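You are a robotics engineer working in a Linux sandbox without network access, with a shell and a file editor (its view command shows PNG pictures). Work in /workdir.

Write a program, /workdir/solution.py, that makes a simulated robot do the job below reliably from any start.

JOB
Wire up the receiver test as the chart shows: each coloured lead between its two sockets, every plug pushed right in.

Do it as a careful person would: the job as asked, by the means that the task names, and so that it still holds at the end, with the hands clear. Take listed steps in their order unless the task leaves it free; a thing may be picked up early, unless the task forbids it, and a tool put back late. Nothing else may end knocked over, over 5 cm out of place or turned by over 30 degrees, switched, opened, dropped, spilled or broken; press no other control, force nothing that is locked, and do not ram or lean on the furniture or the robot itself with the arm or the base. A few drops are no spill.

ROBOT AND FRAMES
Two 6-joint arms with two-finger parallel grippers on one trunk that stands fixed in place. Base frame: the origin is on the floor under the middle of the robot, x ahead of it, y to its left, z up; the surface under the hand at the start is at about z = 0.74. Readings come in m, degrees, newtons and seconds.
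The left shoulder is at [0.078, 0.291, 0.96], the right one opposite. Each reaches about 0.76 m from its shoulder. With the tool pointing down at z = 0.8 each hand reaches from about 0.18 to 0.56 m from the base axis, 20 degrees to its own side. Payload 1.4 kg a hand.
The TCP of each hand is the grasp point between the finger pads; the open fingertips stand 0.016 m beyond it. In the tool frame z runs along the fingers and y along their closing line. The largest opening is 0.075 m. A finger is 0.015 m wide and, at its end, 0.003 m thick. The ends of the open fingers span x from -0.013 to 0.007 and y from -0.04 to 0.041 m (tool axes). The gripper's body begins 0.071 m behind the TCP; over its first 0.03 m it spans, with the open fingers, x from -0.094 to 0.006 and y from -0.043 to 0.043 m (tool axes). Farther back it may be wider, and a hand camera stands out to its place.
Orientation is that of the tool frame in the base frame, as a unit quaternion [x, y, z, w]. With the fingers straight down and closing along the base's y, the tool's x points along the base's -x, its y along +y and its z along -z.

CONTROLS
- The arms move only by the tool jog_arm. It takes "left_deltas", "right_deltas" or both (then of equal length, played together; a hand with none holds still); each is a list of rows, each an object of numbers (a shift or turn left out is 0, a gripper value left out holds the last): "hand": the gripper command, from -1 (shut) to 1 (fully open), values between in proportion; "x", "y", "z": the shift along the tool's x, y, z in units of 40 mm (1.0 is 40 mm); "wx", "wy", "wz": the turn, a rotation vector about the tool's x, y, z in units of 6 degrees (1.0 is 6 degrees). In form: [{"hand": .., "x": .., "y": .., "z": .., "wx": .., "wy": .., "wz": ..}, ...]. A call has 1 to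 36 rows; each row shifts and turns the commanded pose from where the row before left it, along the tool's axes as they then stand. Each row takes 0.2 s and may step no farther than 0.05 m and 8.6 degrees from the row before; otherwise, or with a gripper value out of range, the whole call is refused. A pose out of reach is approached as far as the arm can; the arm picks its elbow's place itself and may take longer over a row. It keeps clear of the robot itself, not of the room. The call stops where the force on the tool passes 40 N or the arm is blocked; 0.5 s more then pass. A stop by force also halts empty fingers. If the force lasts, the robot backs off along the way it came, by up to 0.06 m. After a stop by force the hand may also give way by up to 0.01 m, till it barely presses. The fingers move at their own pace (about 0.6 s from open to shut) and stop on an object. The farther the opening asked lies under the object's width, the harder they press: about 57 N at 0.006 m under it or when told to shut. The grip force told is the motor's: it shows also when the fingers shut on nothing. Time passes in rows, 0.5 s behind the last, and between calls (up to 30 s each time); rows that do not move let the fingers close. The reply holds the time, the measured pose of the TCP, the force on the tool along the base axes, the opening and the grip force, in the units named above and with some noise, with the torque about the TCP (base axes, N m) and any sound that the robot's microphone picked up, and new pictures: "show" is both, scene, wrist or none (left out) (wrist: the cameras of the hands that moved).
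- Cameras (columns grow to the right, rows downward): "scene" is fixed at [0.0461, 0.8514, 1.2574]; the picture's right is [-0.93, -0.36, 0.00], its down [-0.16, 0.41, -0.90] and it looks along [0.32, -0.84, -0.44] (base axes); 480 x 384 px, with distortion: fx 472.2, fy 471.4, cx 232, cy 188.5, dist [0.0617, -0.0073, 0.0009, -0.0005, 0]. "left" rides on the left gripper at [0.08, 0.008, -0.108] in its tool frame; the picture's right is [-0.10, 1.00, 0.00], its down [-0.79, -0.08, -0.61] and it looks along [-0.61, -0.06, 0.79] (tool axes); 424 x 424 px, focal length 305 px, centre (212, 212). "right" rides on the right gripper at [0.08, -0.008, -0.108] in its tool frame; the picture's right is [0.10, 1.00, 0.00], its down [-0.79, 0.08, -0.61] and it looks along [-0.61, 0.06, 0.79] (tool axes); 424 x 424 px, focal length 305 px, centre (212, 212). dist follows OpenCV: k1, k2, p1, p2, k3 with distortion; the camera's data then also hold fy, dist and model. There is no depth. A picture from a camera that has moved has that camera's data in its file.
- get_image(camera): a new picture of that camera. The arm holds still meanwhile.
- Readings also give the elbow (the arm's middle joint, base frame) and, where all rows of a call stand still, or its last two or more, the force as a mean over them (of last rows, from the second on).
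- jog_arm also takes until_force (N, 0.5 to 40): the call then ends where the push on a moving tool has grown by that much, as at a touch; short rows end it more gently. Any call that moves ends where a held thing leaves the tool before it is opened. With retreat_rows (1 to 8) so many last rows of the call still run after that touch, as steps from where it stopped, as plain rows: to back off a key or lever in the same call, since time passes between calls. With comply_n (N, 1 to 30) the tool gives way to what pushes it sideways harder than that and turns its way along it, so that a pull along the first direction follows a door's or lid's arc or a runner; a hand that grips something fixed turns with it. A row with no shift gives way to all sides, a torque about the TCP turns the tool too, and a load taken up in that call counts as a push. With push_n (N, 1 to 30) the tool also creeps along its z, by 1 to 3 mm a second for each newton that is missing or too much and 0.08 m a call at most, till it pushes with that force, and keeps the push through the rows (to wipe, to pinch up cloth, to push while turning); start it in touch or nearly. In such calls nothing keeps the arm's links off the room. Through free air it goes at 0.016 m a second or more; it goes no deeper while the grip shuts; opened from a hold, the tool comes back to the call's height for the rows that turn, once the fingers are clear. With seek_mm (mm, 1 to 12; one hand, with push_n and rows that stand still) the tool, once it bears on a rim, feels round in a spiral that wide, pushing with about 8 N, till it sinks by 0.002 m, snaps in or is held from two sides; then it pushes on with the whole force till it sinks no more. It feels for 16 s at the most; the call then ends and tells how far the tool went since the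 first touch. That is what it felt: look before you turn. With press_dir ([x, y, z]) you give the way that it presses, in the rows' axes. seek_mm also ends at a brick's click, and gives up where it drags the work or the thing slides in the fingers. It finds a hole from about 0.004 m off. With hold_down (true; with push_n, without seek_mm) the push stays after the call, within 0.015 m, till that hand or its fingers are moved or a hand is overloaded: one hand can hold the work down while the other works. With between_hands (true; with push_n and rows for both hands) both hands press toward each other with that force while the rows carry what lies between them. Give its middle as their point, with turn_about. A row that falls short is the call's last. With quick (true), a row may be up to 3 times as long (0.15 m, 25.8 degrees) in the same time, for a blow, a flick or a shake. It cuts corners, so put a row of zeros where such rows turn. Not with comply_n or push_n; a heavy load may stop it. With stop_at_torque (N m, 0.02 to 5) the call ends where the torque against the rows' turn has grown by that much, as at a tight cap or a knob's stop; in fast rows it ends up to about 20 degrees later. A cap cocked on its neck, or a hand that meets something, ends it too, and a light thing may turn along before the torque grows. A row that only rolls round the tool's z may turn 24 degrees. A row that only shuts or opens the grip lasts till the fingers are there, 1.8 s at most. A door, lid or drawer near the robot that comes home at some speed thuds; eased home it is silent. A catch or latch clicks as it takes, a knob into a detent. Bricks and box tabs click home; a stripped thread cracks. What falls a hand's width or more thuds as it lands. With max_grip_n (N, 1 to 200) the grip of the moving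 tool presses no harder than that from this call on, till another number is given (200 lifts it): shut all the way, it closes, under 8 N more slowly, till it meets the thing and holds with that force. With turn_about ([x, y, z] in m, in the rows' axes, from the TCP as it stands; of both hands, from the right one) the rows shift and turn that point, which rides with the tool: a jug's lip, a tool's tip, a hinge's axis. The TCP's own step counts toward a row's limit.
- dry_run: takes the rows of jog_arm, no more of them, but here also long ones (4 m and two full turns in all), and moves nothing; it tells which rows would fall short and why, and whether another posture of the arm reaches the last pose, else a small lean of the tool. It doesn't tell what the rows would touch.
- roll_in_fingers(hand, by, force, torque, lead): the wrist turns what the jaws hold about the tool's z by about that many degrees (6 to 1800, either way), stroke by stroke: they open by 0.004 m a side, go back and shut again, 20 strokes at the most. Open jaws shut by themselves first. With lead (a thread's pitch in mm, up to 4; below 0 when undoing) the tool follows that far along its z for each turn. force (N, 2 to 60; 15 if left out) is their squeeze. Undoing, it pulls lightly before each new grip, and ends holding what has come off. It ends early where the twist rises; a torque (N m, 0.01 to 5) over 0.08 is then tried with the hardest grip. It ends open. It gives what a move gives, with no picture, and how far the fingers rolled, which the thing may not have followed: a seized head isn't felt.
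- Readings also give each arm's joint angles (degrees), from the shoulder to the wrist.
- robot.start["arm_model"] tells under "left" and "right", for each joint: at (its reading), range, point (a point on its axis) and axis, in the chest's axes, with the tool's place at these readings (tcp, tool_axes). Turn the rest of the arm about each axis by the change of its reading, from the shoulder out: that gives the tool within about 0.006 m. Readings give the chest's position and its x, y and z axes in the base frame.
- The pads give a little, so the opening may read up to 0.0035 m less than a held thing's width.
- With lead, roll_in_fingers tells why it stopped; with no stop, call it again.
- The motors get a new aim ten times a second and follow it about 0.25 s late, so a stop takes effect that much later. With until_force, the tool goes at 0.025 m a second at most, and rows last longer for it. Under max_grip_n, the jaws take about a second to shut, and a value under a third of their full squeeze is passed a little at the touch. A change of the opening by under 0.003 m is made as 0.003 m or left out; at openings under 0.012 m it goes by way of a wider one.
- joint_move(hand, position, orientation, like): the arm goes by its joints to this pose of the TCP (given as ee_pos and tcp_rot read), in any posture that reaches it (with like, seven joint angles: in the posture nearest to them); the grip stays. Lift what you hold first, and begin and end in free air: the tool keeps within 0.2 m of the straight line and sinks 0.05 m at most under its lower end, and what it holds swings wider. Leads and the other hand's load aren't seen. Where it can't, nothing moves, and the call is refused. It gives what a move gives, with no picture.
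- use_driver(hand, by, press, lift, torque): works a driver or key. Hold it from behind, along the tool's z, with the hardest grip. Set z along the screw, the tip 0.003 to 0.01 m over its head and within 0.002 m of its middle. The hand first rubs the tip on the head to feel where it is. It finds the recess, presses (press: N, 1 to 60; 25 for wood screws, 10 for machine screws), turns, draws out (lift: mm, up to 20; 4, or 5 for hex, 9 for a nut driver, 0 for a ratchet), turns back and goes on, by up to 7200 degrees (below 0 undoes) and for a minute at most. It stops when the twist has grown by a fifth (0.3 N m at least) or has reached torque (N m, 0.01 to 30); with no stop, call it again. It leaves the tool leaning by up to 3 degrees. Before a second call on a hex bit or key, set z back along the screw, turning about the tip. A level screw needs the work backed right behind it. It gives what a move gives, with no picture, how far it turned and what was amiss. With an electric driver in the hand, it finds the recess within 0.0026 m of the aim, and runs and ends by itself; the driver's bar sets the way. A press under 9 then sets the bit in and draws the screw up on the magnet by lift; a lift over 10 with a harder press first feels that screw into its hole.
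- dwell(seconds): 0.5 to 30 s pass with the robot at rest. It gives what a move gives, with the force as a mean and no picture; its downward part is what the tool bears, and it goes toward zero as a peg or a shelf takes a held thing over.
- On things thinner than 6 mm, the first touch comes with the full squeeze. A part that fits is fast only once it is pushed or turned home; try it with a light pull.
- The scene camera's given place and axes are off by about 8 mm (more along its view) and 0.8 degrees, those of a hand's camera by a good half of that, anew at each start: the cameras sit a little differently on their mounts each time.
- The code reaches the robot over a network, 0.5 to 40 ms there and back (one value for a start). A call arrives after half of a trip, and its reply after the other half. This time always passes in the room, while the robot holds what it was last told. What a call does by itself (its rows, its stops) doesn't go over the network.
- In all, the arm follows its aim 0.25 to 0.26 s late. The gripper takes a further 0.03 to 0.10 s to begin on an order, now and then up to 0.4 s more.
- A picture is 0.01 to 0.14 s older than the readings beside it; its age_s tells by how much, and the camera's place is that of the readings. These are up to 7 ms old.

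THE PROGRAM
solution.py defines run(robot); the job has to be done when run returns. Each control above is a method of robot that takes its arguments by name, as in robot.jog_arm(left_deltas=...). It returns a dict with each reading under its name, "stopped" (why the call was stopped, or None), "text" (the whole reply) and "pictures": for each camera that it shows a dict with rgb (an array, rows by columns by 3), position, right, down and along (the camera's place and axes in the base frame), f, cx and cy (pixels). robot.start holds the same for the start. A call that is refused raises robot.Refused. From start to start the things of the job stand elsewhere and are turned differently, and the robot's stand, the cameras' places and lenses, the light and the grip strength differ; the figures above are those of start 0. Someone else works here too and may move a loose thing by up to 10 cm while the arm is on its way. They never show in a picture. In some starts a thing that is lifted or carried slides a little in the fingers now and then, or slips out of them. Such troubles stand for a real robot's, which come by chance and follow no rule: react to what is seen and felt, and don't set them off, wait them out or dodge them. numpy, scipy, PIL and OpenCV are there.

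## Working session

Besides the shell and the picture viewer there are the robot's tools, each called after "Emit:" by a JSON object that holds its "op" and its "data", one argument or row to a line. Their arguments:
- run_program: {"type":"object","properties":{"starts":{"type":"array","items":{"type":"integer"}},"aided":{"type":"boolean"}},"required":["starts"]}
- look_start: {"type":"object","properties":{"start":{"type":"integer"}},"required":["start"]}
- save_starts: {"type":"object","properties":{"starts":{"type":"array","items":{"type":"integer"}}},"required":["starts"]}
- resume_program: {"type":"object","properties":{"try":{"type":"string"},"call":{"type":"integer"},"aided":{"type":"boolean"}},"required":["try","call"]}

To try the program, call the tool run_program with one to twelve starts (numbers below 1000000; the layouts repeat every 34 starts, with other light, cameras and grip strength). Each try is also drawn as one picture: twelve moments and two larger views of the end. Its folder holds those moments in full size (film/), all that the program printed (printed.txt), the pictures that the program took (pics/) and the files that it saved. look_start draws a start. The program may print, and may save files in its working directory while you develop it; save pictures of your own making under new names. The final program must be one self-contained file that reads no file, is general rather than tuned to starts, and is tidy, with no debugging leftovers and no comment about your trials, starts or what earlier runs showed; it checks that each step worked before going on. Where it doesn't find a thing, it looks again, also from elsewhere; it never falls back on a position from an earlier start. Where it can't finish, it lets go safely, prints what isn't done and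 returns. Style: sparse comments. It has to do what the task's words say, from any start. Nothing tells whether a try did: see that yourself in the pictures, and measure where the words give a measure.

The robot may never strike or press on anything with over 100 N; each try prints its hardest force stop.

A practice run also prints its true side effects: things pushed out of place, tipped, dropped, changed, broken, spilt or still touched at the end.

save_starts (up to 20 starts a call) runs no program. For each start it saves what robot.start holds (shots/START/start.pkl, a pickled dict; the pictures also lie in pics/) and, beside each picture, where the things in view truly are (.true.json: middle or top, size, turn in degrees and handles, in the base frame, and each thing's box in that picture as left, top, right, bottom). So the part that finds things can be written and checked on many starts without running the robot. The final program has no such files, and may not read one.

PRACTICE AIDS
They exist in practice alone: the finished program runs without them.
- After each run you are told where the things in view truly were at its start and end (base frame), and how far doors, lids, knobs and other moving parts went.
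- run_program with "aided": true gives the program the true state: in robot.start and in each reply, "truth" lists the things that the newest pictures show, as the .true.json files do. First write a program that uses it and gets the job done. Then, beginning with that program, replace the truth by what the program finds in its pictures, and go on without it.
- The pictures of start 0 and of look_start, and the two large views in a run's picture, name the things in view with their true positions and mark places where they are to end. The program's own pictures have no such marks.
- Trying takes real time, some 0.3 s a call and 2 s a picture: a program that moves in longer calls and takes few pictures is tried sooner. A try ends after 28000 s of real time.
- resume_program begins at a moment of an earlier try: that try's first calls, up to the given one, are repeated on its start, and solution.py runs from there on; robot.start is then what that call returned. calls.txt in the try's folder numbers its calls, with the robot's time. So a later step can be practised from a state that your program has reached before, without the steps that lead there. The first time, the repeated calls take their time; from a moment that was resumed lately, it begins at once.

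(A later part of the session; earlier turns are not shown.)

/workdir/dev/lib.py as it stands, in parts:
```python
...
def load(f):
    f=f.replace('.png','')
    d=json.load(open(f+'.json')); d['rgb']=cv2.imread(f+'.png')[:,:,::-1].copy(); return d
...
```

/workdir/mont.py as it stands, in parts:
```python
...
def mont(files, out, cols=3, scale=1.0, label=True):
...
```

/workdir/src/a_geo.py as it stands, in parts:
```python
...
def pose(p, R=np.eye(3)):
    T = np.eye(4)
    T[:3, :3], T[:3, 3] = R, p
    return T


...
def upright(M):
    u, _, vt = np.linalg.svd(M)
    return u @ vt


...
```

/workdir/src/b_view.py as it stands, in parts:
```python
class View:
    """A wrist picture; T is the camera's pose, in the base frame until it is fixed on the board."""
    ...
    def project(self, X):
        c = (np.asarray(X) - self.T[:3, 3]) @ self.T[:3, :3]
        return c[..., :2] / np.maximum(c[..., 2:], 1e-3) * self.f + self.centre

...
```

```bash
cd /workdir; ls; ls src dev runs; cat src/a_geo.py; cat src/b_view.py
```

```text
dev
mont.py
pics
runs
shots
solution.py
src
start0
v
dev:
am0.py
ba.pkl
base.py
ctl0.py
e1.py
e10.py
e11.py
e12.py
e13.py
e2.py
e3.py
e4.py
e5.py
e6.py
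e7.py
e8.py
e9.py
kin0.py
lib.py
t1.py
t2.py
t3.py
t4.py
t5.py
util.py
vis0.py

runs:
003_start0
004_start0
005_start0
006_start0
006_start2
007_start0
008_start0
009_start0
010_start8
011_start8
012_start8
013_start8
014_start8
015_start8
016_start1
016_start12
016_start14
016_start18
016_start21
016_start25
016_start3
016_start30
016_start33
016_start5
016_start7
016_start9

src:
a_geo.py
b_view.py
"""Wires up the receiver test.

Board frame: origin on the mat under the middle of the socket row, x into the panels, y to the left, z up.
Plug frame: origin in the middle of the plug, x towards the pin.
"""
import itertools

import cv2
import numpy as np
from scipy.ndimage import map_coordinates
from scipy.spatial.transform import Rotation

MAT_HEIGHT = 0.75
SOCKET_Z, SOCKET_RADIUS = 0.052, 0.007
SOCKET_Y = np.array([0.232, 0.192, 0.144, 0.104, 0.064, 0.024, -0.024, -0.064, -0.104, -0.144, -0.192, -0.232])
BOX_Y = (0.252, 0.084, -0.084, -0.252)
PLUG_HALF, PLUG_REAR, PLUG_FRONT, PIN_TIP = 0.006, -0.017, 0.013, 0.029


def turn(axis, degrees):
    return Rotation.from_euler(axis, degrees, degrees=True).as_matrix()


def rotvec(R):
    return Rotation.from_matrix(R).as_rotvec()


def pose(p, R=np.eye(3)):
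    T = np.eye(4)
    T[:3, :3], T[:3, 3] = R, p
    return T


def place(T, X):
    return np.asarray(X) @ T[:3, :3].T + T[:3, 3]


def shifted(T, d):
    return pose(d) @ T


def about(pivot, step):
    """The motion that turns by step[3:] about the pivot and shifts by step[:3]."""
    R = Rotation.from_rotvec(step[3:]).as_matrix()
    return pose(pivot - R @ pivot + step[:3], R)


def unit(v):
    return v / np.linalg.norm(v, axis=-1, keepdims=True)


def upright(M):
    u, _, vt = np.linalg.svd(M)
    return u @ vt


def heading(T):
    return np.degrees(np.arctan2(T[1, 0], T[0, 0]))


def wrap(degrees):
    return (degrees + 180) % 360 - 180


def hand_pose(p, pitch, yaw=0.0):
    """Fingers down, leaning forward by pitch."""
    return pose(p, turn('z', yaw) @ turn('y', 180 - pitch))


inv = np.linalg.inv


class View:
    """A wrist picture; T is the camera's pose, in the base frame until it is fixed on the board."""

    def __init__(self, picture):
        self.rgb = np.asarray(picture['rgb'])[..., :3]
        self.log = np.log(cv2.GaussianBlur(self.rgb.astype(np.float32), (0, 0), 0.7) + 10)
        self.f, self.centre = picture['f'], np.array([picture['cx'], picture['cy']]) - 0.5
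        self.size = np.array(self.rgb.shape[1::-1])
        self.T = pose(picture['position'], upright(np.array([picture[k] for k in ('right', 'down', 'along')]).T))
        self.hidden = np.zeros(self.rgb.shape[:2], np.uint8)

    def project(self, X):
        c = (np.asarray(X) - self.T[:3, 3]) @ self.T[:3, :3]
        return c[..., :2] / np.maximum(c[..., 2:], 1e-3) * self.f + self.centre

    def on_plane(self, uv, axis, level):
        uv = np.asarray(uv, float)
        rays = np.concatenate([(uv - self.centre) / self.f, np.ones_like(uv[..., :1])], -1) @ self.T[:3, :3].T
        reach = (level - self.T[axis, 3]) / (rays[..., axis:axis + 1] + 1e-12)
        return self.T[:3, 3] + rays * np.where(reach > 0, reach, 100)

    def lookup(self, image, uv):
        u, v = np.moveaxis(np.clip(np.round(uv), 0, self.size - 1).astype(int), -1, 0)
        return image[v, u]

    def sees(self, uv, margin=2):
        return ((uv >= margin) & (uv <= self.size - 1 - margin)).all(-1) & (self.lookup(self.hidden, uv) == 0)

    def edges(self, X, outward):
        """Picture points and normals of outline points; outward holds each one's tangent and outer side."""
        uv = self.project(X)
        t, o = (self.project(X + 1e-4 * outward[:, k]) - uv for k in (0, 1))
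        n = unit(t[:, ::-1] * [1, -1] + 1e-12)
        return uv, n * np.sign((n * o).sum(1))[:, None]


def best_shift(view, image, uv, n, reach, cap=0.1):
    """The shift in pixels that lays an outline on the picture's edges."""
    gy, gx = np.gradient(cv2.GaussianBlur(image, (0, 0), 1.0))
    steps = np.arange(-reach, reach + 1, 2)
    shifts = np.stack(np.meshgrid(steps, steps), -1).reshape(-1, 2)
    at = uv + shifts[:, None]
    rise = view.lookup(gx, at) * n[:, 0] + view.lookup(gy, at) * n[:, 1]
    score = (np.clip(rise, -cap / 2, cap) * view.sees(at)).sum(1)
    return shifts[np.argmax(score * (1 - 0.15 * (shifts ** 2).sum(1) / reach ** 2))]


def align(layers, outline, T, pivot, sigma, reaches, start=None, floor=0.03):
    """Fits an object's pose T so that its outline lies where each (view, image) layer rises outward.

    Returns the pose and, for the last view, the outline points that found their edge, and how many were in sight.
    """
    step = np.zeros(6) if start is None else np.array(start, float)
    for reach in reaches:
        found = []
        offsets = np.arange(-reach - 0.5, reach + 0.51, 0.25)
        moved = about(pivot, step) @ T
        for view, image in layers:
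            X, outward = outline(view, moved)
            uv, n = view.edges(X, outward)
            seen = view.sees(uv, reach + 1)
            X, uv, n = X[seen], uv[seen], n[seen]
            at = uv[:, None] + n[:, None] * offsets[:, None]
            rise = 4 * np.gradient(map_coordinates(image, [at[..., 1], at[..., 0]], order=3, mode='nearest'), axis=1)
            peak = (rise * (1 - 0.3 * (offsets / reach) ** 2)).argmax(1) if reach > 2 else rise.argmax(1)
            good = (peak > 0) & (peak < len(offsets) - 1) & (rise.max(1, initial=0) > floor)
            found.append((view, place(inv(moved), X[good]), (uv + n * offsets[peak][:, None])[good], n[good]))
        for _ in range(3):
            H, b = np.diag(1 / np.square(sigma)), -step / np.square(sigma)
            for view, local, target, n in found:
                X = place(about(pivot, step) @ T, local)
                c = (X - view.T[:3, 3]) @ view.T[:3, :3]
                g = np.c_[n, -(n * c[:, :2]).sum(1) / c[:, 2]] * (view.f / c[:, 2:]) @ view.T[:3, :3].T
                J = np.c_[g, np.cross(X - pivot - step[:3], g)]
                miss = ((target - view.project(X)) * n).sum(1)
                weight = 1 / (1 + (3.5 * miss / reach) ** 2) ** 2
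                H, b = H + J.T @ (J * weight[:, None]), b + J.T @ (weight * miss)
            step = step + np.linalg.solve(H, b)
    return about(pivot, step) @ T, local[np.abs(miss) < 0.7], int(seen.sum())


def panel_edges():
    X, normals = [], []
    for y, a in itertools.product(SOCKET_Y, np.arange(16) * np.pi / 8):
        n = np.array([0, np.cos(a), np.sin(a)])
        X.append([0, y, SOCKET_Z] + SOCKET_RADIUS * n)
        normals.append(n)
    for y, side in itertools.product(BOX_Y, (-1, 1)):
        X += [[0, y + t, 0.0445 + side * 0.0387] for t in np.linspace(-0.07, 0.07, 24)]
        X += [[0, y + side * 0.075, z] for z in np.linspace(0.012, 0.078, 12)]
        normals += [[0, 0, -side]] * 24 + [[0, -side, 0]] * 12
    normals = np.array(normals, float)
    return np.array(X, float), np.stack([np.cross(normals, [1, 0, 0]), normals], 1)


PANEL = panel_edges()
```

```bash
cd /workdir; cat dev/lib.py; echo ------; cat dev/base.py; echo ------; cat dev/kin0.py; echo -----; cat dev/ctl0.py; echo -----; cat dev/e13.py; echo ----; cat dev/t5.py
```

```text
import json, pickle, glob, sys, os
sys.path.insert(0,'/workdir')
from mont import mont
for f in sorted(glob.glob('/workdir/src/[a-y]_*.py')): exec(compile(open(f).read(), f, 'exec'))
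np.set_printoptions(precision=4, suppress=True, linewidth=170)
def load(f):
    f=f.replace('.png','')
    d=json.load(open(f+'.json')); d['rgb']=cv2.imread(f+'.png')[:,:,::-1].copy(); return d
def draw(view, pts=(), scale=2, gamma=1.0):
    im=cv2.resize((255*(view.rgb[:,:,::-1]/255.)**gamma).astype(np.uint8),None,fx=scale,fy=scale,interpolation=cv2.INTER_CUBIC)
    for uv,col in pts:
        for u,v in np.reshape(uv,(-1,2)):
            if abs(u)<2000 and abs(v)<2000: cv2.circle(im,(int((u+.5)*scale*16-8),int((v+.5)*scale*16-8)),12,col,-1,cv2.LINE_AA,4)
    return im
------
import pickle, time
import numpy as np, cv2
from scipy.spatial.transform import Rotation as Rot
np.set_printoptions(precision=4, suppress=True, linewidth=160)

def tool_rot(pitch, yaw=0.0):
    return (Rot.from_euler('z', yaw, degrees=True) * Rot.from_euler('y', 180 - pitch, degrees=True)).as_matrix()

class Arm:
    def __init__(s, robot, side):
        s.robot, s.side = robot, side
        s.take(robot.start)
        s.cp, s.cR = s.p.copy(), s.R.copy()
        s.n = 0
    def take(s, r):
        s.r = r
        s.p = np.array(r[s.side + '_ee_pos']); s.R = Rot.from_quat(r[s.side + '_tcp_rot']).as_matrix()
        s.F = np.array(r[s.side + '_contact_force']); s.gap = r[s.side + '_finger_gap']
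    def rows(s, p, R, step=0.03, turn=6.0, hand=None):
        d = p - s.cp; w = Rot.from_matrix(s.cR.T @ R).as_rotvec()
        n = max(1, int(np.ceil(max(np.linalg.norm(d) / step, np.degrees(np.linalg.norm(w)) / turn))))
        out = []; Rk = s.cR
        for k in range(n):
            t = Rk.T @ d / n / 0.04; u = np.degrees(w / n) / 6
            row = dict(zip(('x', 'y', 'z', 'wx', 'wy', 'wz'), map(float, (*t, *u))))
            if hand is not None: row['hand'] = hand
            out.append(row); Rk = Rk @ Rot.from_rotvec(w / n).as_matrix()
        return out
    def jog(s, rows, **kw):
        r = s.robot.jog_arm(**{s.side + '_deltas': rows}, **kw); s.take(r); return r
    def go(s, p, R=None, step=0.03, hand=None, still=0, **kw):
        p = np.array(p, float); R = s.cR if R is None else R
        t0 = time.time()
        r = s.jog(s.rows(p, R, step, hand=hand) + [{}] * still, **kw)
        s.cp, s.cR = p, R
        print(s.side, 't', r['time'], 'cmd', p, 'err', (s.p - p) * 1000, 'rot', np.degrees(Rot.from_matrix(s.R @ R.T).as_rotvec()).round(1), 'F', s.F, 'gap', s.gap, r['stopped'], 'real %.1f' % (time.time() - t0))
        return r
    def shot(s, name):
        r = s.robot.get_image(camera=s.side)
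        pickle.dump(r, open(f'{s.side}_{name}.pkl', 'wb'))
        return r
------
class Kin:
    def __init__(s, m, chest):
        k = [0, 1, 3, 4, 5, 6]; s.k = k
        s.q0 = np.radians(np.array(m['at'])[k]); s.pt = np.array(m['point'])[k] + chest
        s.ax = np.array(m['axis'])[k]; s.ax /= np.linalg.norm(s.ax, axis=1)[:, None]
        s.tcp = np.array(m['tcp']) + chest
        u, _, vt = np.linalg.svd(np.array(m['tool_axes']).T); s.R0 = u @ vt
    def fk(s, q):
        R, t = np.eye(3), np.zeros(3); A, P = [], []
        for a, c, d in zip(s.ax, s.pt, q - s.q0):
            A.append(R @ a); P.append(R @ c + t)
            r = Rot.from_rotvec(a * d).as_matrix(); t = t + R @ (c - r @ c); R = R @ r
        p = R @ s.tcp + t; A = np.array(A)
        return p, R @ s.R0, np.r_[np.cross(A, p - np.array(P)).T, A.T]
    def ik(s, p, R, q):
        for _ in range(8):
            a, b, J = s.fk(q)
            q = q + np.linalg.solve(J, np.r_[p - a, Rot.from_matrix(R @ b.T).as_rotvec()])
        return q
-----
STIFF = np.array([80, 80, 80, 10, 10, 10.])
SLACK = np.radians([.17, .3, .3, .33, .26, .25])
LOG = open('log.txt', 'w')
def log(*a): print(*a, file=LOG, flush=True)
class H(Hand):
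    def init(s):
        s.K = Kin((s.robot.start.get('arm_model') or ARM_MODEL)[s.side], np.array([0, 0, 0.96])); s.resync()
    def q(s): return s.K.ik(s.p, s.R, np.radians(np.array(s.r[s.side + '_joint angles'])[s.K.k]))
    def resync(s):
        q = s.q(); J = s.K.fk(q)[2]
        w = np.r_[s.F, s.r[s.side + '_torque']]
        s.cp, s.cR, _ = s.K.fk(q - (J.T @ w / STIFF if np.linalg.norm(s.F) > 3 else 0))
    def go(s, p, R=None, step=0.03, hand=None, still=0, **kw):
        p = np.array(p, float); R = s.cR if R is None else R
        r = s.jog(s.rows(p, R, step, hand=hand) + [{}] * still, **kw)
        s.cp, s.cR = p, R
        if r['stopped'] or 'out of reach' in r['text']: log('STOP', r['stopped'], [l for l in r['text'].split('\n') if 'reach' in l]); s.resync()
        s.Fm = np.array(r.get(s.side + '_mean force', s.F))
        extra = [l for l in r['text'].split('\n') if 'sound' in l or 'hear' in l or 'click' in l]
        if extra: log(extra)
        return r
    def qdes(s, p, R):
        return s.K.ik(s.O + s.B @ (np.array(p) - s.dp), s.B @ s.dR.T @ R, s.q())
    def to(s, p, R, settle=0, tol=0.0005, **kw):
        qd = s.qdes(p, R); qc = qd + SLACK * np.clip((qd - s.q()) / SLACK, -1, 1)
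        s.go(*s.K.fk(qc)[:2], **kw); errs = []
        for k in range(settle + 1):
            e = p - s.world()[0]; errs.append((e * 1000).round(1).tolist())
            if k == settle or np.linalg.norm(e) > 0.012 or np.linalg.norm(e * [0.4, 1, 1]) < tol: break
            q = s.q(); J = s.K.fk(q)[2]
            w = np.array([0.4, 1, 1, .05, .05, .05]); A = J * w[:, None]
            b = np.r_[s.B @ e, J[3:] @ (qd - q)] * w
            dq = np.linalg.solve(A.T @ A + 1e-4 * np.eye(6), A.T @ b)
            act = np.abs(dq) * np.linalg.norm(A, axis=0) > 0.0002
            lead = (qc - q) * np.sign(dq)
            qc = np.where(act, q + dq + np.sign(dq) * np.maximum(lead, 0.7 * SLACK), qc)
            s.go(*s.K.fk(qc)[:2])
        s.bias = qc - qd
        log('to', np.array(p) * 1000, errs, s.F)
    def push(s, p, R, F, **kw):
        qd = s.qdes(p, R); J = s.K.fk(qd)[2]
        s.go(*s.K.fk(qd + s.bias + J[:3].T @ (s.B @ F) / STIFF)[:2], still=2, **kw)
        w, Rw = s.world()
        log('push', np.array(p) * 1000, F, '->', (w * 1000).round(1), Rot.from_matrix(Rw @ R.T).as_rotvec(degrees=True).round(1), s.Fm, s.r[s.side + '_torque'])
-----
V0 = dict(red=(.304, .246), yellow=(.194, .136), black=(.084, .026), blue=(-.026, -.084), green=(-.136, -.194), white=(-.246, -.304))
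def truth_board(T):
    P, V = [], []
    for c, v in V0.items():
        t = sorted({tuple(t['centre']) for t in T if t['name'] == c + ' banana plug'}, key=lambda t: -t[1])
        if len(t) == 2: P += t; V += v
    a = np.polyfit(V, np.array(P)[:, :2], 1); u = a[0] / np.linalg.norm(a[0]); n = np.array([u[1], -u[0]])
    return np.r_[a[1] + 0.062 * n, 0.75], np.degrees(np.arctan2(n[1], n[0]))
def run(robot):
    L, Rr = Arm(robot, 'left'), Arm(robot, 'right'); out = []; T = list(robot.start['truth'])
    def both(tag, pl, pr, pitch, yaw=0, hand=1, shoot=True):
        R = tool_rot(pitch, yaw)
        a, b = L.rows(np.array(pl), R, 0.04, 8, hand), Rr.rows(np.array(pr), R, 0.04, 8, hand); n = max(len(a), len(b))
        r = robot.jog_arm(left_deltas=a + [{}] * (n - len(a)), right_deltas=b + [{}] * (n - len(b)))
        for A, p in ((L, pl), (Rr, pr)):
            A.take(r); A.cp, A.cR = np.array(p), R
            if r['stopped'] or A.side + ' hand out of reach' in r['text']: A.cp, A.cR = A.p, A.R; print(tag, A.side, 'short')
            if shoot:
                g = robot.get_image(camera=A.side); T.extend(g['truth'])
                out.append(dict(tag=tag, side=A.side, pic=g['pictures'][A.side], r={k: v for k, v in r.items() if k != 'pictures'}))
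    both('up', [*L.p[:2], max(L.p[2], 0.98)], [*Rr.p[:2], max(Rr.p[2], 0.98)], 0, shoot=False)
    both('far', [0.31, 0.13, 0.94], [0.31, -0.13, 0.94], 42)
    O, yaw = truth_board(T); B = Rot.from_euler('z', yaw, degrees=True).as_matrix()
    W = lambda x, y, z: O + B @ [x, y, z]
    both('chart', W(-0.04, 0.1, 0.2), W(-0.04, -0.1, 0.2), 55, yaw)
    both('survey', W(-0.11, 0.15, 0.16), W(-0.11, -0.15, 0.16), 0, yaw, -0.4)
    x = max(-0.09, 0.335 - O[0])
    both('pre1', W(x, 0.084, 0.065), W(x, -0.246, 0.065), 38, yaw, -0.4)
    both('pre2', W(x, 0.304, 0.095), W(x, -0.136, 0.095), 38, yaw, -0.4)
    pickle.dump(dict(O=O, yaw=yaw, out=out, model=robot.start['arm_model'], chest=[robot.start['chest position'], robot.start['chest axes']]), open('data.pkl', 'wb'))
----
exec(open('lib.py').read())
for f in ['../runs/010_start8/left_001.pkl','../runs/010_start8/left_002.pkl','../runs/010_start8/left_016.pkl','../runs/013_start8/left_005.pkl','../runs/014_start8/left_003.pkl','../runs/014_start8/left_004.pkl']:
    D=pickle.load(open(f,'rb')); v=View(D['pic']); v.T=pose(*D['cam']); v.hidden[320:]=1
    out=lambda sel:(lambda view,T:(place(T,PANEL[0][sel]),PANEL[1][sel]@T[:3,:3].T))
    T,g,n=align([(v,v.log[...,0])],out(slice(None)),np.eye(4),v.T[:3,3],[.01]*3+[.04]*3,(3,2,1.5))
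    v.T=inv(T)@v.T; print(f,len(g),n,v.T[:3,3]*1000)
    for y in BOX_Y:
        sel=np.abs(PANEL[0][:,1]-y)<.08
        T,g,n=align([(v,v.log[...,0])],out(sel),np.eye(4),np.array([0,y,0.]),[.005,.005,1e-5,1e-5,1e-5,.03],(3,2,1.5))
        if len(g)>15: print('   ',y,len(g),n,(place(T,[0,y,0])-[0,y,0])*1000,heading(T).round(2))
```

```bash
cd /workdir; cat mont.py; ls runs/016_start3/pics; python3 - <<'E'
import pickle
D=pickle.load(open('runs/016_start3/data.pkl','rb'))
print(D['O'],D['yaw'],D['chest'])
for o in D['out']: print(o['tag'],o['side'],{k:v for k,v in o['pic'].items() if k!='rgb'})
print(D['out'][0]['r']['text'])
print(D['out'][0]['r'].keys())
E
python3 mont.py v/a.png 4 0.8 runs/016_start3/pics/00[1-9]_*.png runs/016_start3/pics/01*_*.png
```

```text
import sys, cv2, numpy as np
def mont(files, out, cols=3, scale=1.0, label=True):
    ims=[]
    for f in files:
        im=cv2.imread(f) if isinstance(f,str) else f.copy()
        im=cv2.resize(im,None,fx=scale,fy=scale,interpolation=cv2.INTER_CUBIC)
        if label and isinstance(f,str): cv2.putText(im,f[-32:],(3,12),0,0.4,(0,255,255),1)
        ims.append(im)
    H=max(i.shape[0] for i in ims); W=max(i.shape[1] for i in ims)
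    rows=(len(ims)+cols-1)//cols
    M=np.zeros((H*rows,W*cols,3),np.uint8)
    for k,i in enumerate(ims):
        M[k//cols*H:k//cols*H+i.shape[0],k%cols*W:k%cols*W+i.shape[1]]=i
    cv2.imwrite(out,M)
if __name__=='__main__':
    mont(sys.argv[4:],sys.argv[1],int(sys.argv[2]),float(sys.argv[3]))
000_left.json
000_left.png
000_right.json
000_right.png
000_scene.json
000_scene.png
003_left.json
003_left.png
004_right.json
004_right.png
006_left.json
006_left.png
007_right.json
007_right.png
010_left.json
010_left.png
011_right.json
011_right.png
013_left.json
013_left.png
014_right.json
014_right.png
016_left.json
016_left.png
017_right.json
017_right.png
[0.41445494 0.0141036  0.75      ] -3.181888475568075 [[0.0001, 0.0001, 0.9601], [[1.0, 0.0004, 0.0], [-0.0004, 1.0, 0.0], [0.0, 0.0, 1.0]]]
far left {'position': array([0.1799, 0.1373, 0.9667]), 'right': array([0.0737, 0.9952, 0.0649]), 'down': array([ 0.1849, -0.0776,  0.9797]), 'along': array([ 0.98  , -0.0602, -0.1898]), 'f': 305.0, 'cx': 212.0, 'cy': 212.0, 'age_s': 0.051}
far right {'position': array([ 0.1789, -0.1368,  0.9672]), 'right': array([-0.0711,  0.9957, -0.0596]), 'down': array([0.1844, 0.0719, 0.9802]), 'along': array([ 0.9803,  0.0587, -0.1887]), 'f': 305.0, 'cx': 212.0, 'cy': 212.0, 'age_s': 0.048}
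chart left {'position': array([0.2446, 0.1303, 0.9503]), 'right': array([0.1145, 0.9907, 0.073 ]), 'down': array([-0.0532, -0.0673,  0.9964]), 'along': array([ 0.992, -0.118,  0.045]), 'f': 305.0, 'cx': 212.0, 'cy': 212.0, 'age_s': 0.037}
chart right {'position': array([ 0.2339, -0.0876,  0.9452]), 'right': array([-0.0059,  0.9969, -0.0789]), 'down': array([-0.0337,  0.0786,  0.9963]), 'along': array([0.9994, 0.0085, 0.0331]), 'f': 305.0, 'cx': 212.0, 'cy': 212.0, 'age_s': 0.043}
survey left {'position': array([0.2308, 0.1831, 1.0196]), 'right': array([0.145 , 0.9894, 0.0035]), 'down': array([ 0.7787, -0.1163,  0.6165]), 'along': array([ 0.6103, -0.0867, -0.7874]), 'f': 305.0, 'cx': 212.0, 'cy': 212.0, 'age_s': 0.036}
survey right {'position': array([ 0.215 , -0.1343,  1.0189]), 'right': array([-4.46e-02,  9.99e-01,  5.00e-04]), 'down': array([0.7868, 0.0348, 0.6162]), 'along': array([ 0.6156,  0.0279, -0.7876]), 'f': 305.0, 'cx': 212.0, 'cy': 212.0, 'age_s': 0.032}
pre1 left {'position': array([0.2104, 0.1197, 0.8553]), 'right': array([0.1305, 0.9902, 0.0507]), 'down': array([ 0.2345, -0.0805,  0.9688]), 'along': array([ 0.9634, -0.1146, -0.2426]), 'f': 305.0, 'cx': 212.0, 'cy': 212.0, 'age_s': 0.023}
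pre1 right {'position': array([ 0.1952, -0.2253,  0.8533]), 'right': array([-0.0243,  0.9984, -0.051 ]), 'down': array([0.2549, 0.0556, 0.9654]), 'along': array([ 0.9667,  0.0104, -0.2558]), 'f': 305.0, 'cx': 212.0, 'cy': 212.0, 'age_s': 0.039}
pre2 left {'position': array([0.2236, 0.3371, 0.8775]), 'right': array([0.1271, 0.9902, 0.0586]), 'down': array([ 0.2543, -0.0896,  0.9629]), 'along': array([ 0.9587, -0.1074, -0.2632]), 'f': 305.0, 'cx': 212.0, 'cy': 212.0, 'age_s': 0.055}
pre2 right {'position': array([ 0.1992, -0.1209,  0.8789]), 'right': array([-0.0274,  0.9982, -0.0542]), 'down': array([0.2532, 0.0594, 0.9656]), 'along': array([ 0.967 ,  0.0127, -0.2543]), 'f': 305.0, 'cx': 212.0, 'cy': 212.0, 'age_s': 0.028}
time: 2.5
left_ee_pos: [0.3111, 0.1279, 0.9394]
left_tcp_rot: [0.002, 0.935, -0.001, 0.354]
left_contact_force: [1.2, -1.0, 0.0]
left_torque: [0.0, 0.01, -0.03]
left_finger_gap: 0.0749
left_finger_force: 0.0
left_joint angles: [44.7, -13.0, 0.0, 130.9, 30.0, 117.7, 36.4]
left_elbow: [0.0321, 0.3281, 1.217]
right_ee_pos: [0.3096, -0.1289, 0.9392]
right_tcp_rot: [0.003, 0.935, 0.002, 0.354]
right_contact_force: [1.5, 1.0, 0.5]
right_torque: [0.0, 0.04, 0.0]
right_finger_gap: 0.0749
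right_finger_force: 0.1
right_joint angles: [44.7, -13.5, 0.0, 131.3, 30.0, 117.7, 36.9]
right_elbow: [0.0302, -0.329, 1.217]
left joints allow a turn about the tool's z of: [160.0, -80.0]
right joints allow a turn about the tool's z of: [80.0, -160.0]
chest position: [0.0001, 0.0001, 0.9601]
chest axes: [[1.0, 0.0, 0.0], [0.0, 1.0, 0.0], [0.0, 0.0, 1.0]]
dict_keys(['stopped', 'text', 'time', 'left_ee_pos', 'left_tcp_rot', 'left_contact_force', 'left_torque', 'left_finger_gap', 'left_finger_force', 'left_joint angles', 'left_elbow', 'right_ee_pos', 'right_tcp_rot', 'right_contact_force', 'right_torque', 'right_finger_gap', 'right_finger_force', 'right_joint angles', 'right_elbow', "left joints allow a turn about the tool's z of", "right joints allow a turn about the tool's z of", 'chest position', 'chest axes', 'truth'])
```

View /workdir/v/a.png

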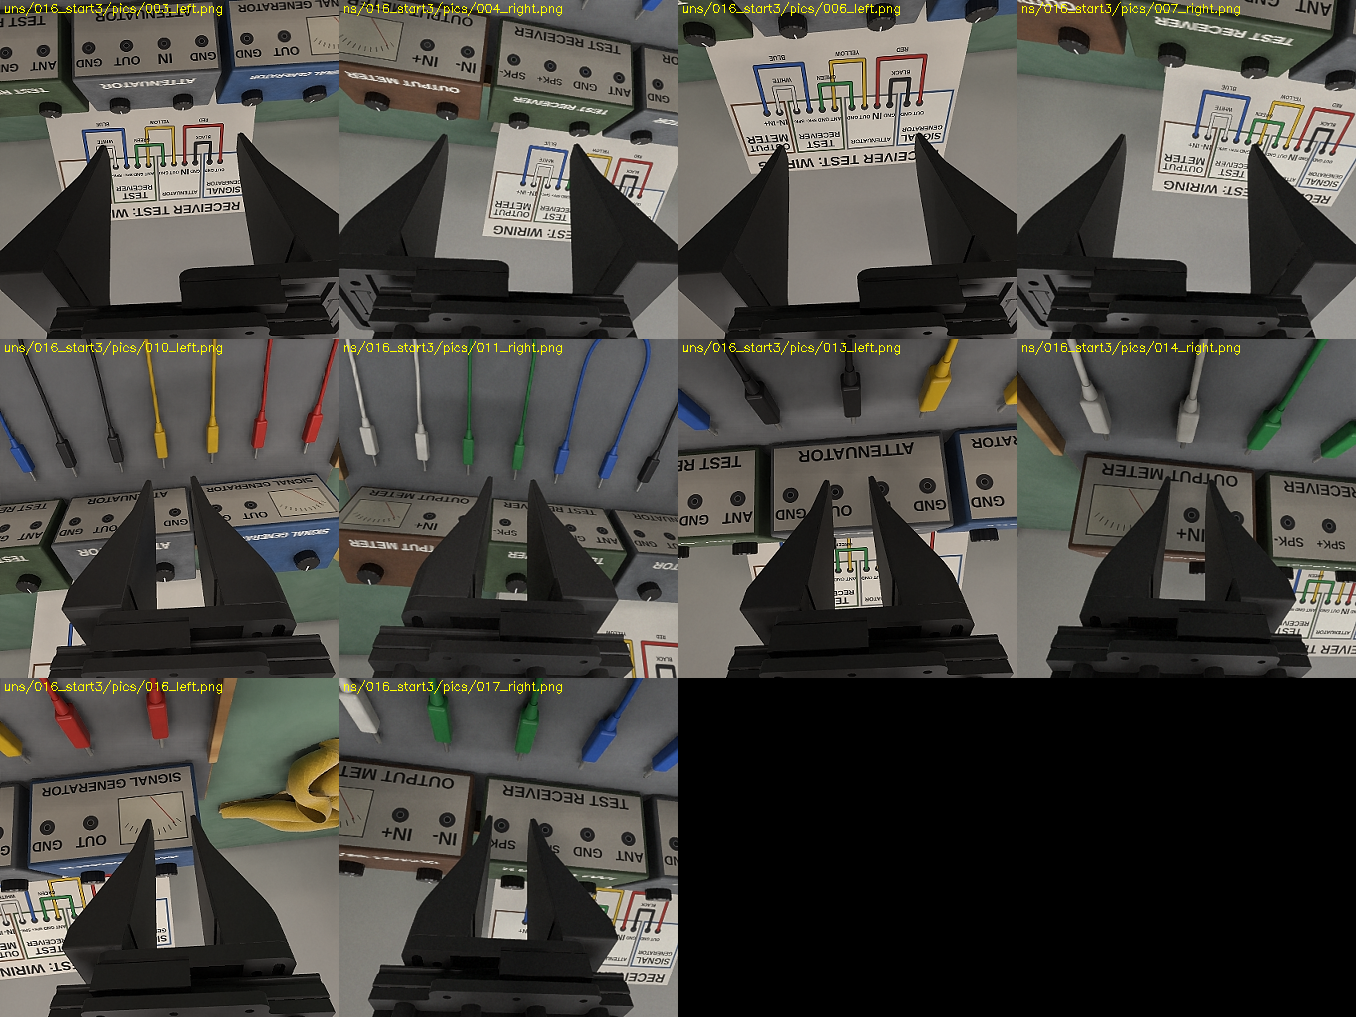

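```bash
cd /workdir; python3 - <<'E'
import cv2,numpy as np
from mont import mont
ims=[]
for f in ['runs/016_start3/pics/006_left.png','runs/016_start3/pics/007_right.png','runs/016_start3/pics/013_left.png','runs/016_start3/pics/017_right.png']:
    im=cv2.imread(f)[150:380]; im=(255*(im/255.)**0.5).astype(np.uint8); ims.append(im)
mont(ims,'v/a.png',2,2.0)
E
```

```text
(no output)
```

View /workdir/v/a.png

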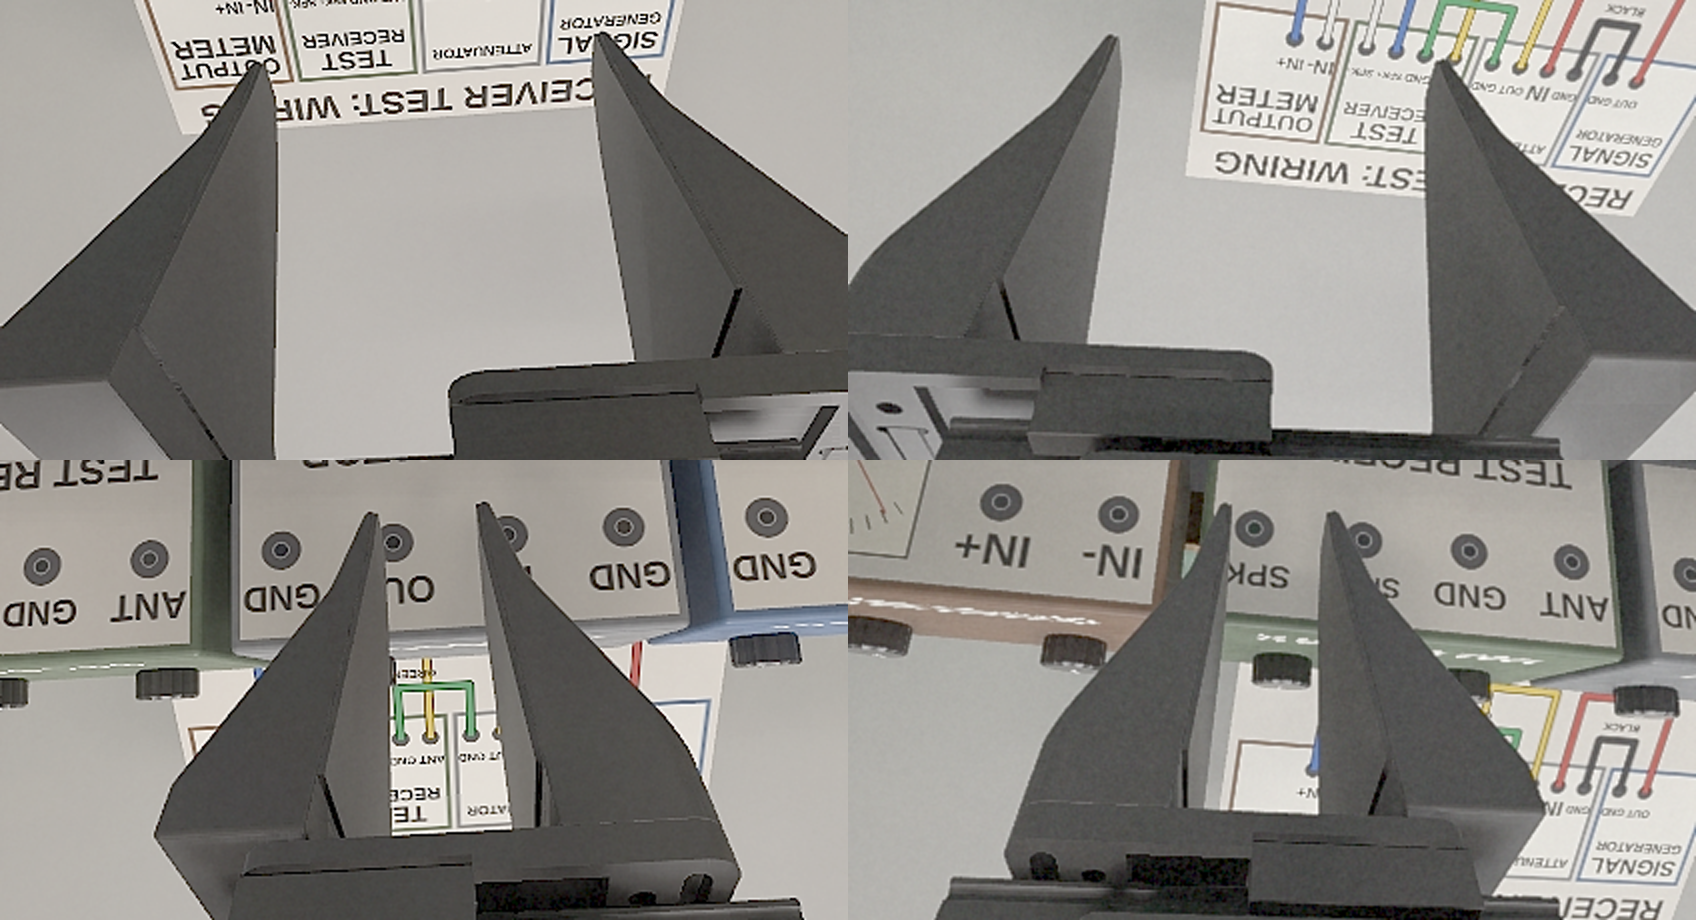

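```bash
cd /workdir/dev; cat > t6.py <<'E'
exec(open('lib.py').read())
from scipy.optimize import least_squares
def tool(r,side): return pose(r[side+'_ee_pos'],Rotation.from_quat(r[side+'_tcp_rot']).as_matrix())
D=pickle.load(open('../runs/016_start3/data.pkl','rb'))
for o in D['out']:
    v=View(o['pic']); M=inv(tool(o['r'],o['side']))@v.T
    print(o['tag'],o['side'],M[:3,3]*1000,M[:3,:3].T.ravel(),o['r'][o['side']+'_finger_gap'])
o=D['out'][2]; v=View(o['pic']); v.T=inv(tool(o['r'],o['side']))@v.T
def tri(a,b,gap,v=v):
    a=np.array(a)/2+[0,150];b=np.array(b)/2+[0,150]
    f=lambda p:np.r_[v.project([p[0],p[3]-gap/2-p[1],p[2]])-a,v.project([p[0],p[3]+gap/2+p[1],p[2]])-b]
    r=least_squares(lambda p:np.r_[f(np.r_[p[0],fix,p[1:]])],[0,0,0]); return r.x*1000,r.fun
for fix,a,b in [(0,(267,62),(598,34)),(.002,(257,62),(606,33)),(0,(275,110),(594,80)),(0,(273,380),(636,358)),(.007,(215,135),(670,105))]:
    print(tri(a,b,.0749))
E
python3 t6.py
```

```text
far left [  80.2492    8.8037 -107.3762] [-0.0952  0.9955 -0.0031 -0.7876 -0.0772 -0.6113 -0.6088 -0.0558  0.7914] 0.0749
far right [  79.3265   -8.2839 -107.5527] [ 0.0998  0.995  -0.0008 -0.7868  0.0784 -0.6122 -0.6091  0.0617  0.7907] 0.0749
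chart left [  80.096     9.3956 -107.6217] [-0.0971  0.9953 -0.0011 -0.7869 -0.0774 -0.6122 -0.6094 -0.0586  0.7907] 0.0749
chart right [  79.3725   -8.2691 -107.6693] [ 0.1001  0.995  -0.0002 -0.7881  0.0791 -0.6105 -0.6074  0.0613  0.792 ] 0.0749
survey left [  80.0986    9.3159 -107.3976] [-0.0954  0.9954  0.0014 -0.7884 -0.0747 -0.6106 -0.6077 -0.0594  0.792 ] 0.0224
survey right [  79.2162   -8.4289 -108.1912] [ 0.0965  0.9953  0.0011 -0.7876  0.077  -0.6114 -0.6086  0.0581  0.7913] 0.0224
pre1 left [  80.1867    8.7413 -107.8911] [-0.096   0.9954 -0.0014 -0.7876 -0.0769 -0.6113 -0.6086 -0.0576  0.7914] 0.0224
pre1 right [  79.6122   -8.1211 -107.7913] [ 0.0982  0.9952 -0.0012 -0.7877  0.077  -0.6112 -0.6082  0.0609  0.7915] 0.0224
pre2 left [  80.1308    9.2988 -107.4889] [-0.0965  0.9953 -0.0001 -0.7885 -0.0765 -0.6103 -0.6074 -0.0588  0.7922] 0.0224
pre2 right [  79.7074   -8.444  -108.0309] [ 0.0981  0.9952 -0.0013 -0.7879  0.0769 -0.611  -0.608   0.061   0.7916] 0.0224
(array([ 9.4084, 11.4246,  4.1882]), array([ 0.0026,  0.0301, -0.0025, -0.0292]))
(array([ 9.583 , 11.3837,  3.9109]), array([ 0.0143,  0.1686, -0.0139, -0.163 ]))
(array([-1.8639,  9.0722,  3.655 ]), array([-0.0882, -1.0968,  0.0855,  1.0636]))
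(array([-36.8998, -39.3439,   3.9219]), array([-0.0332, -0.6166,  0.0321,  0.5954]))
(array([  7.7194, -13.2638,   5.2891]), array([ 0.1081,  1.3865, -0.1034, -1.3271]))
```

```bash
cd /workdir/dev; cat > t6.py <<'E'
exec(open('lib.py').read())
from scipy.optimize import least_squares
from scipy.sparse import lil_matrix
def tool(r,side): return pose(r[side+'_ee_pos'],Rotation.from_quat(r[side+'_tcp_rot']).as_matrix())
cams=[]
for f in sorted(glob.glob('../runs/016_start*/data.pkl')):
    D=pickle.load(open(f,'rb'))
    for side in ('left','right'):
        os_=[o for o in D['out'] if o['side']==side]
        Ms=[inv(tool(o['r'],side))@View(o['pic']).T for o in os_]; M=np.mean(Ms,0); M[:3,:3]=upright(M[:3,:3])
        print(f[8:20],side,M[:3,3]*1000,Rotation.from_matrix(M[:3,:3]).as_euler('zyx',degrees=True))
E
python3 t6.py
```

```text
016_start1/d left [  79.4671    7.3526 -106.9993] [ 97.1262 -37.56     4.2771]
016_start1/d right [  79.0116   -7.5739 -106.4422] [ 82.9616 -37.6043  -4.3448]
016_start12/ left [  81.2326    8.573  -107.9654] [ 97.105  -37.5501   4.2633]
016_start12/ right [  79.1454   -7.9648 -107.5413] [ 82.9455 -37.6416  -4.3402]
016_start14/ left [  80.969     6.4159 -107.7345] [ 96.9994 -37.499    4.2869]
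016_start14/ right [  79.6487   -7.0325 -107.7704] [ 82.921  -37.5367  -4.3125]
016_start18/ left [  80.9873    7.9145 -107.9737] [ 97.1283 -37.5819   4.464 ]
016_start18/ right [  79.2078   -7.6984 -107.7013] [ 82.9867 -37.5589  -4.1502]
016_start21/ left [  80.9367    8.2449 -107.9501] [ 97.0728 -37.4736   4.2616]
016_start21/ right [  79.2265   -7.8703 -107.7557] [ 82.9383 -37.5185  -4.371 ]
016_start25/ left [  80.7503    8.9047 -107.7951] [ 97.1721 -37.5333   4.3523]
016_start25/ right [  79.2688   -8.0763 -107.5529] [ 83.0911 -37.564   -4.1904]
016_start3/d left [  80.1523    9.1111 -107.5551] [ 96.9504 -37.4727   4.1929]
016_start3/d right [  79.447    -8.3094 -107.8471] [ 82.8704 -37.4624  -4.3788]
016_start30/ left [  80.6538    9.0759 -107.8684] [ 97.1183 -37.6259   4.3044]
016_start30/ right [  79.2151   -8.3167 -107.7557] [ 82.977  -37.6036  -4.3338]
016_start33/ left [  81.2143    8.0668 -107.9914] [ 97.0728 -37.4408   4.3515]
016_start33/ right [  79.1886   -7.6714 -107.7011] [ 82.9645 -37.4524  -4.325 ]
016_start5/d left [  83.1329    8.0121 -106.3154] [ 97.1331 -37.5384   4.3365]
016_start5/d right [  79.1506   -7.2354 -107.7274] [ 82.9993 -37.4902  -4.3061]
016_start7/d left [  81.1274    6.8923 -107.1071] [ 97.1015 -37.4933   4.3512]
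016_start7/d right [  79.8742   -7.3037 -107.9182] [ 82.9421 -37.4906  -4.281 ]
016_start9/d left [  80.3619    9.0876 -107.0062] [ 97.0502 -37.5147   4.3093]
016_start9/d right [  79.5116   -8.325  -107.7388] [ 82.961  -37.477   -4.2574]
```

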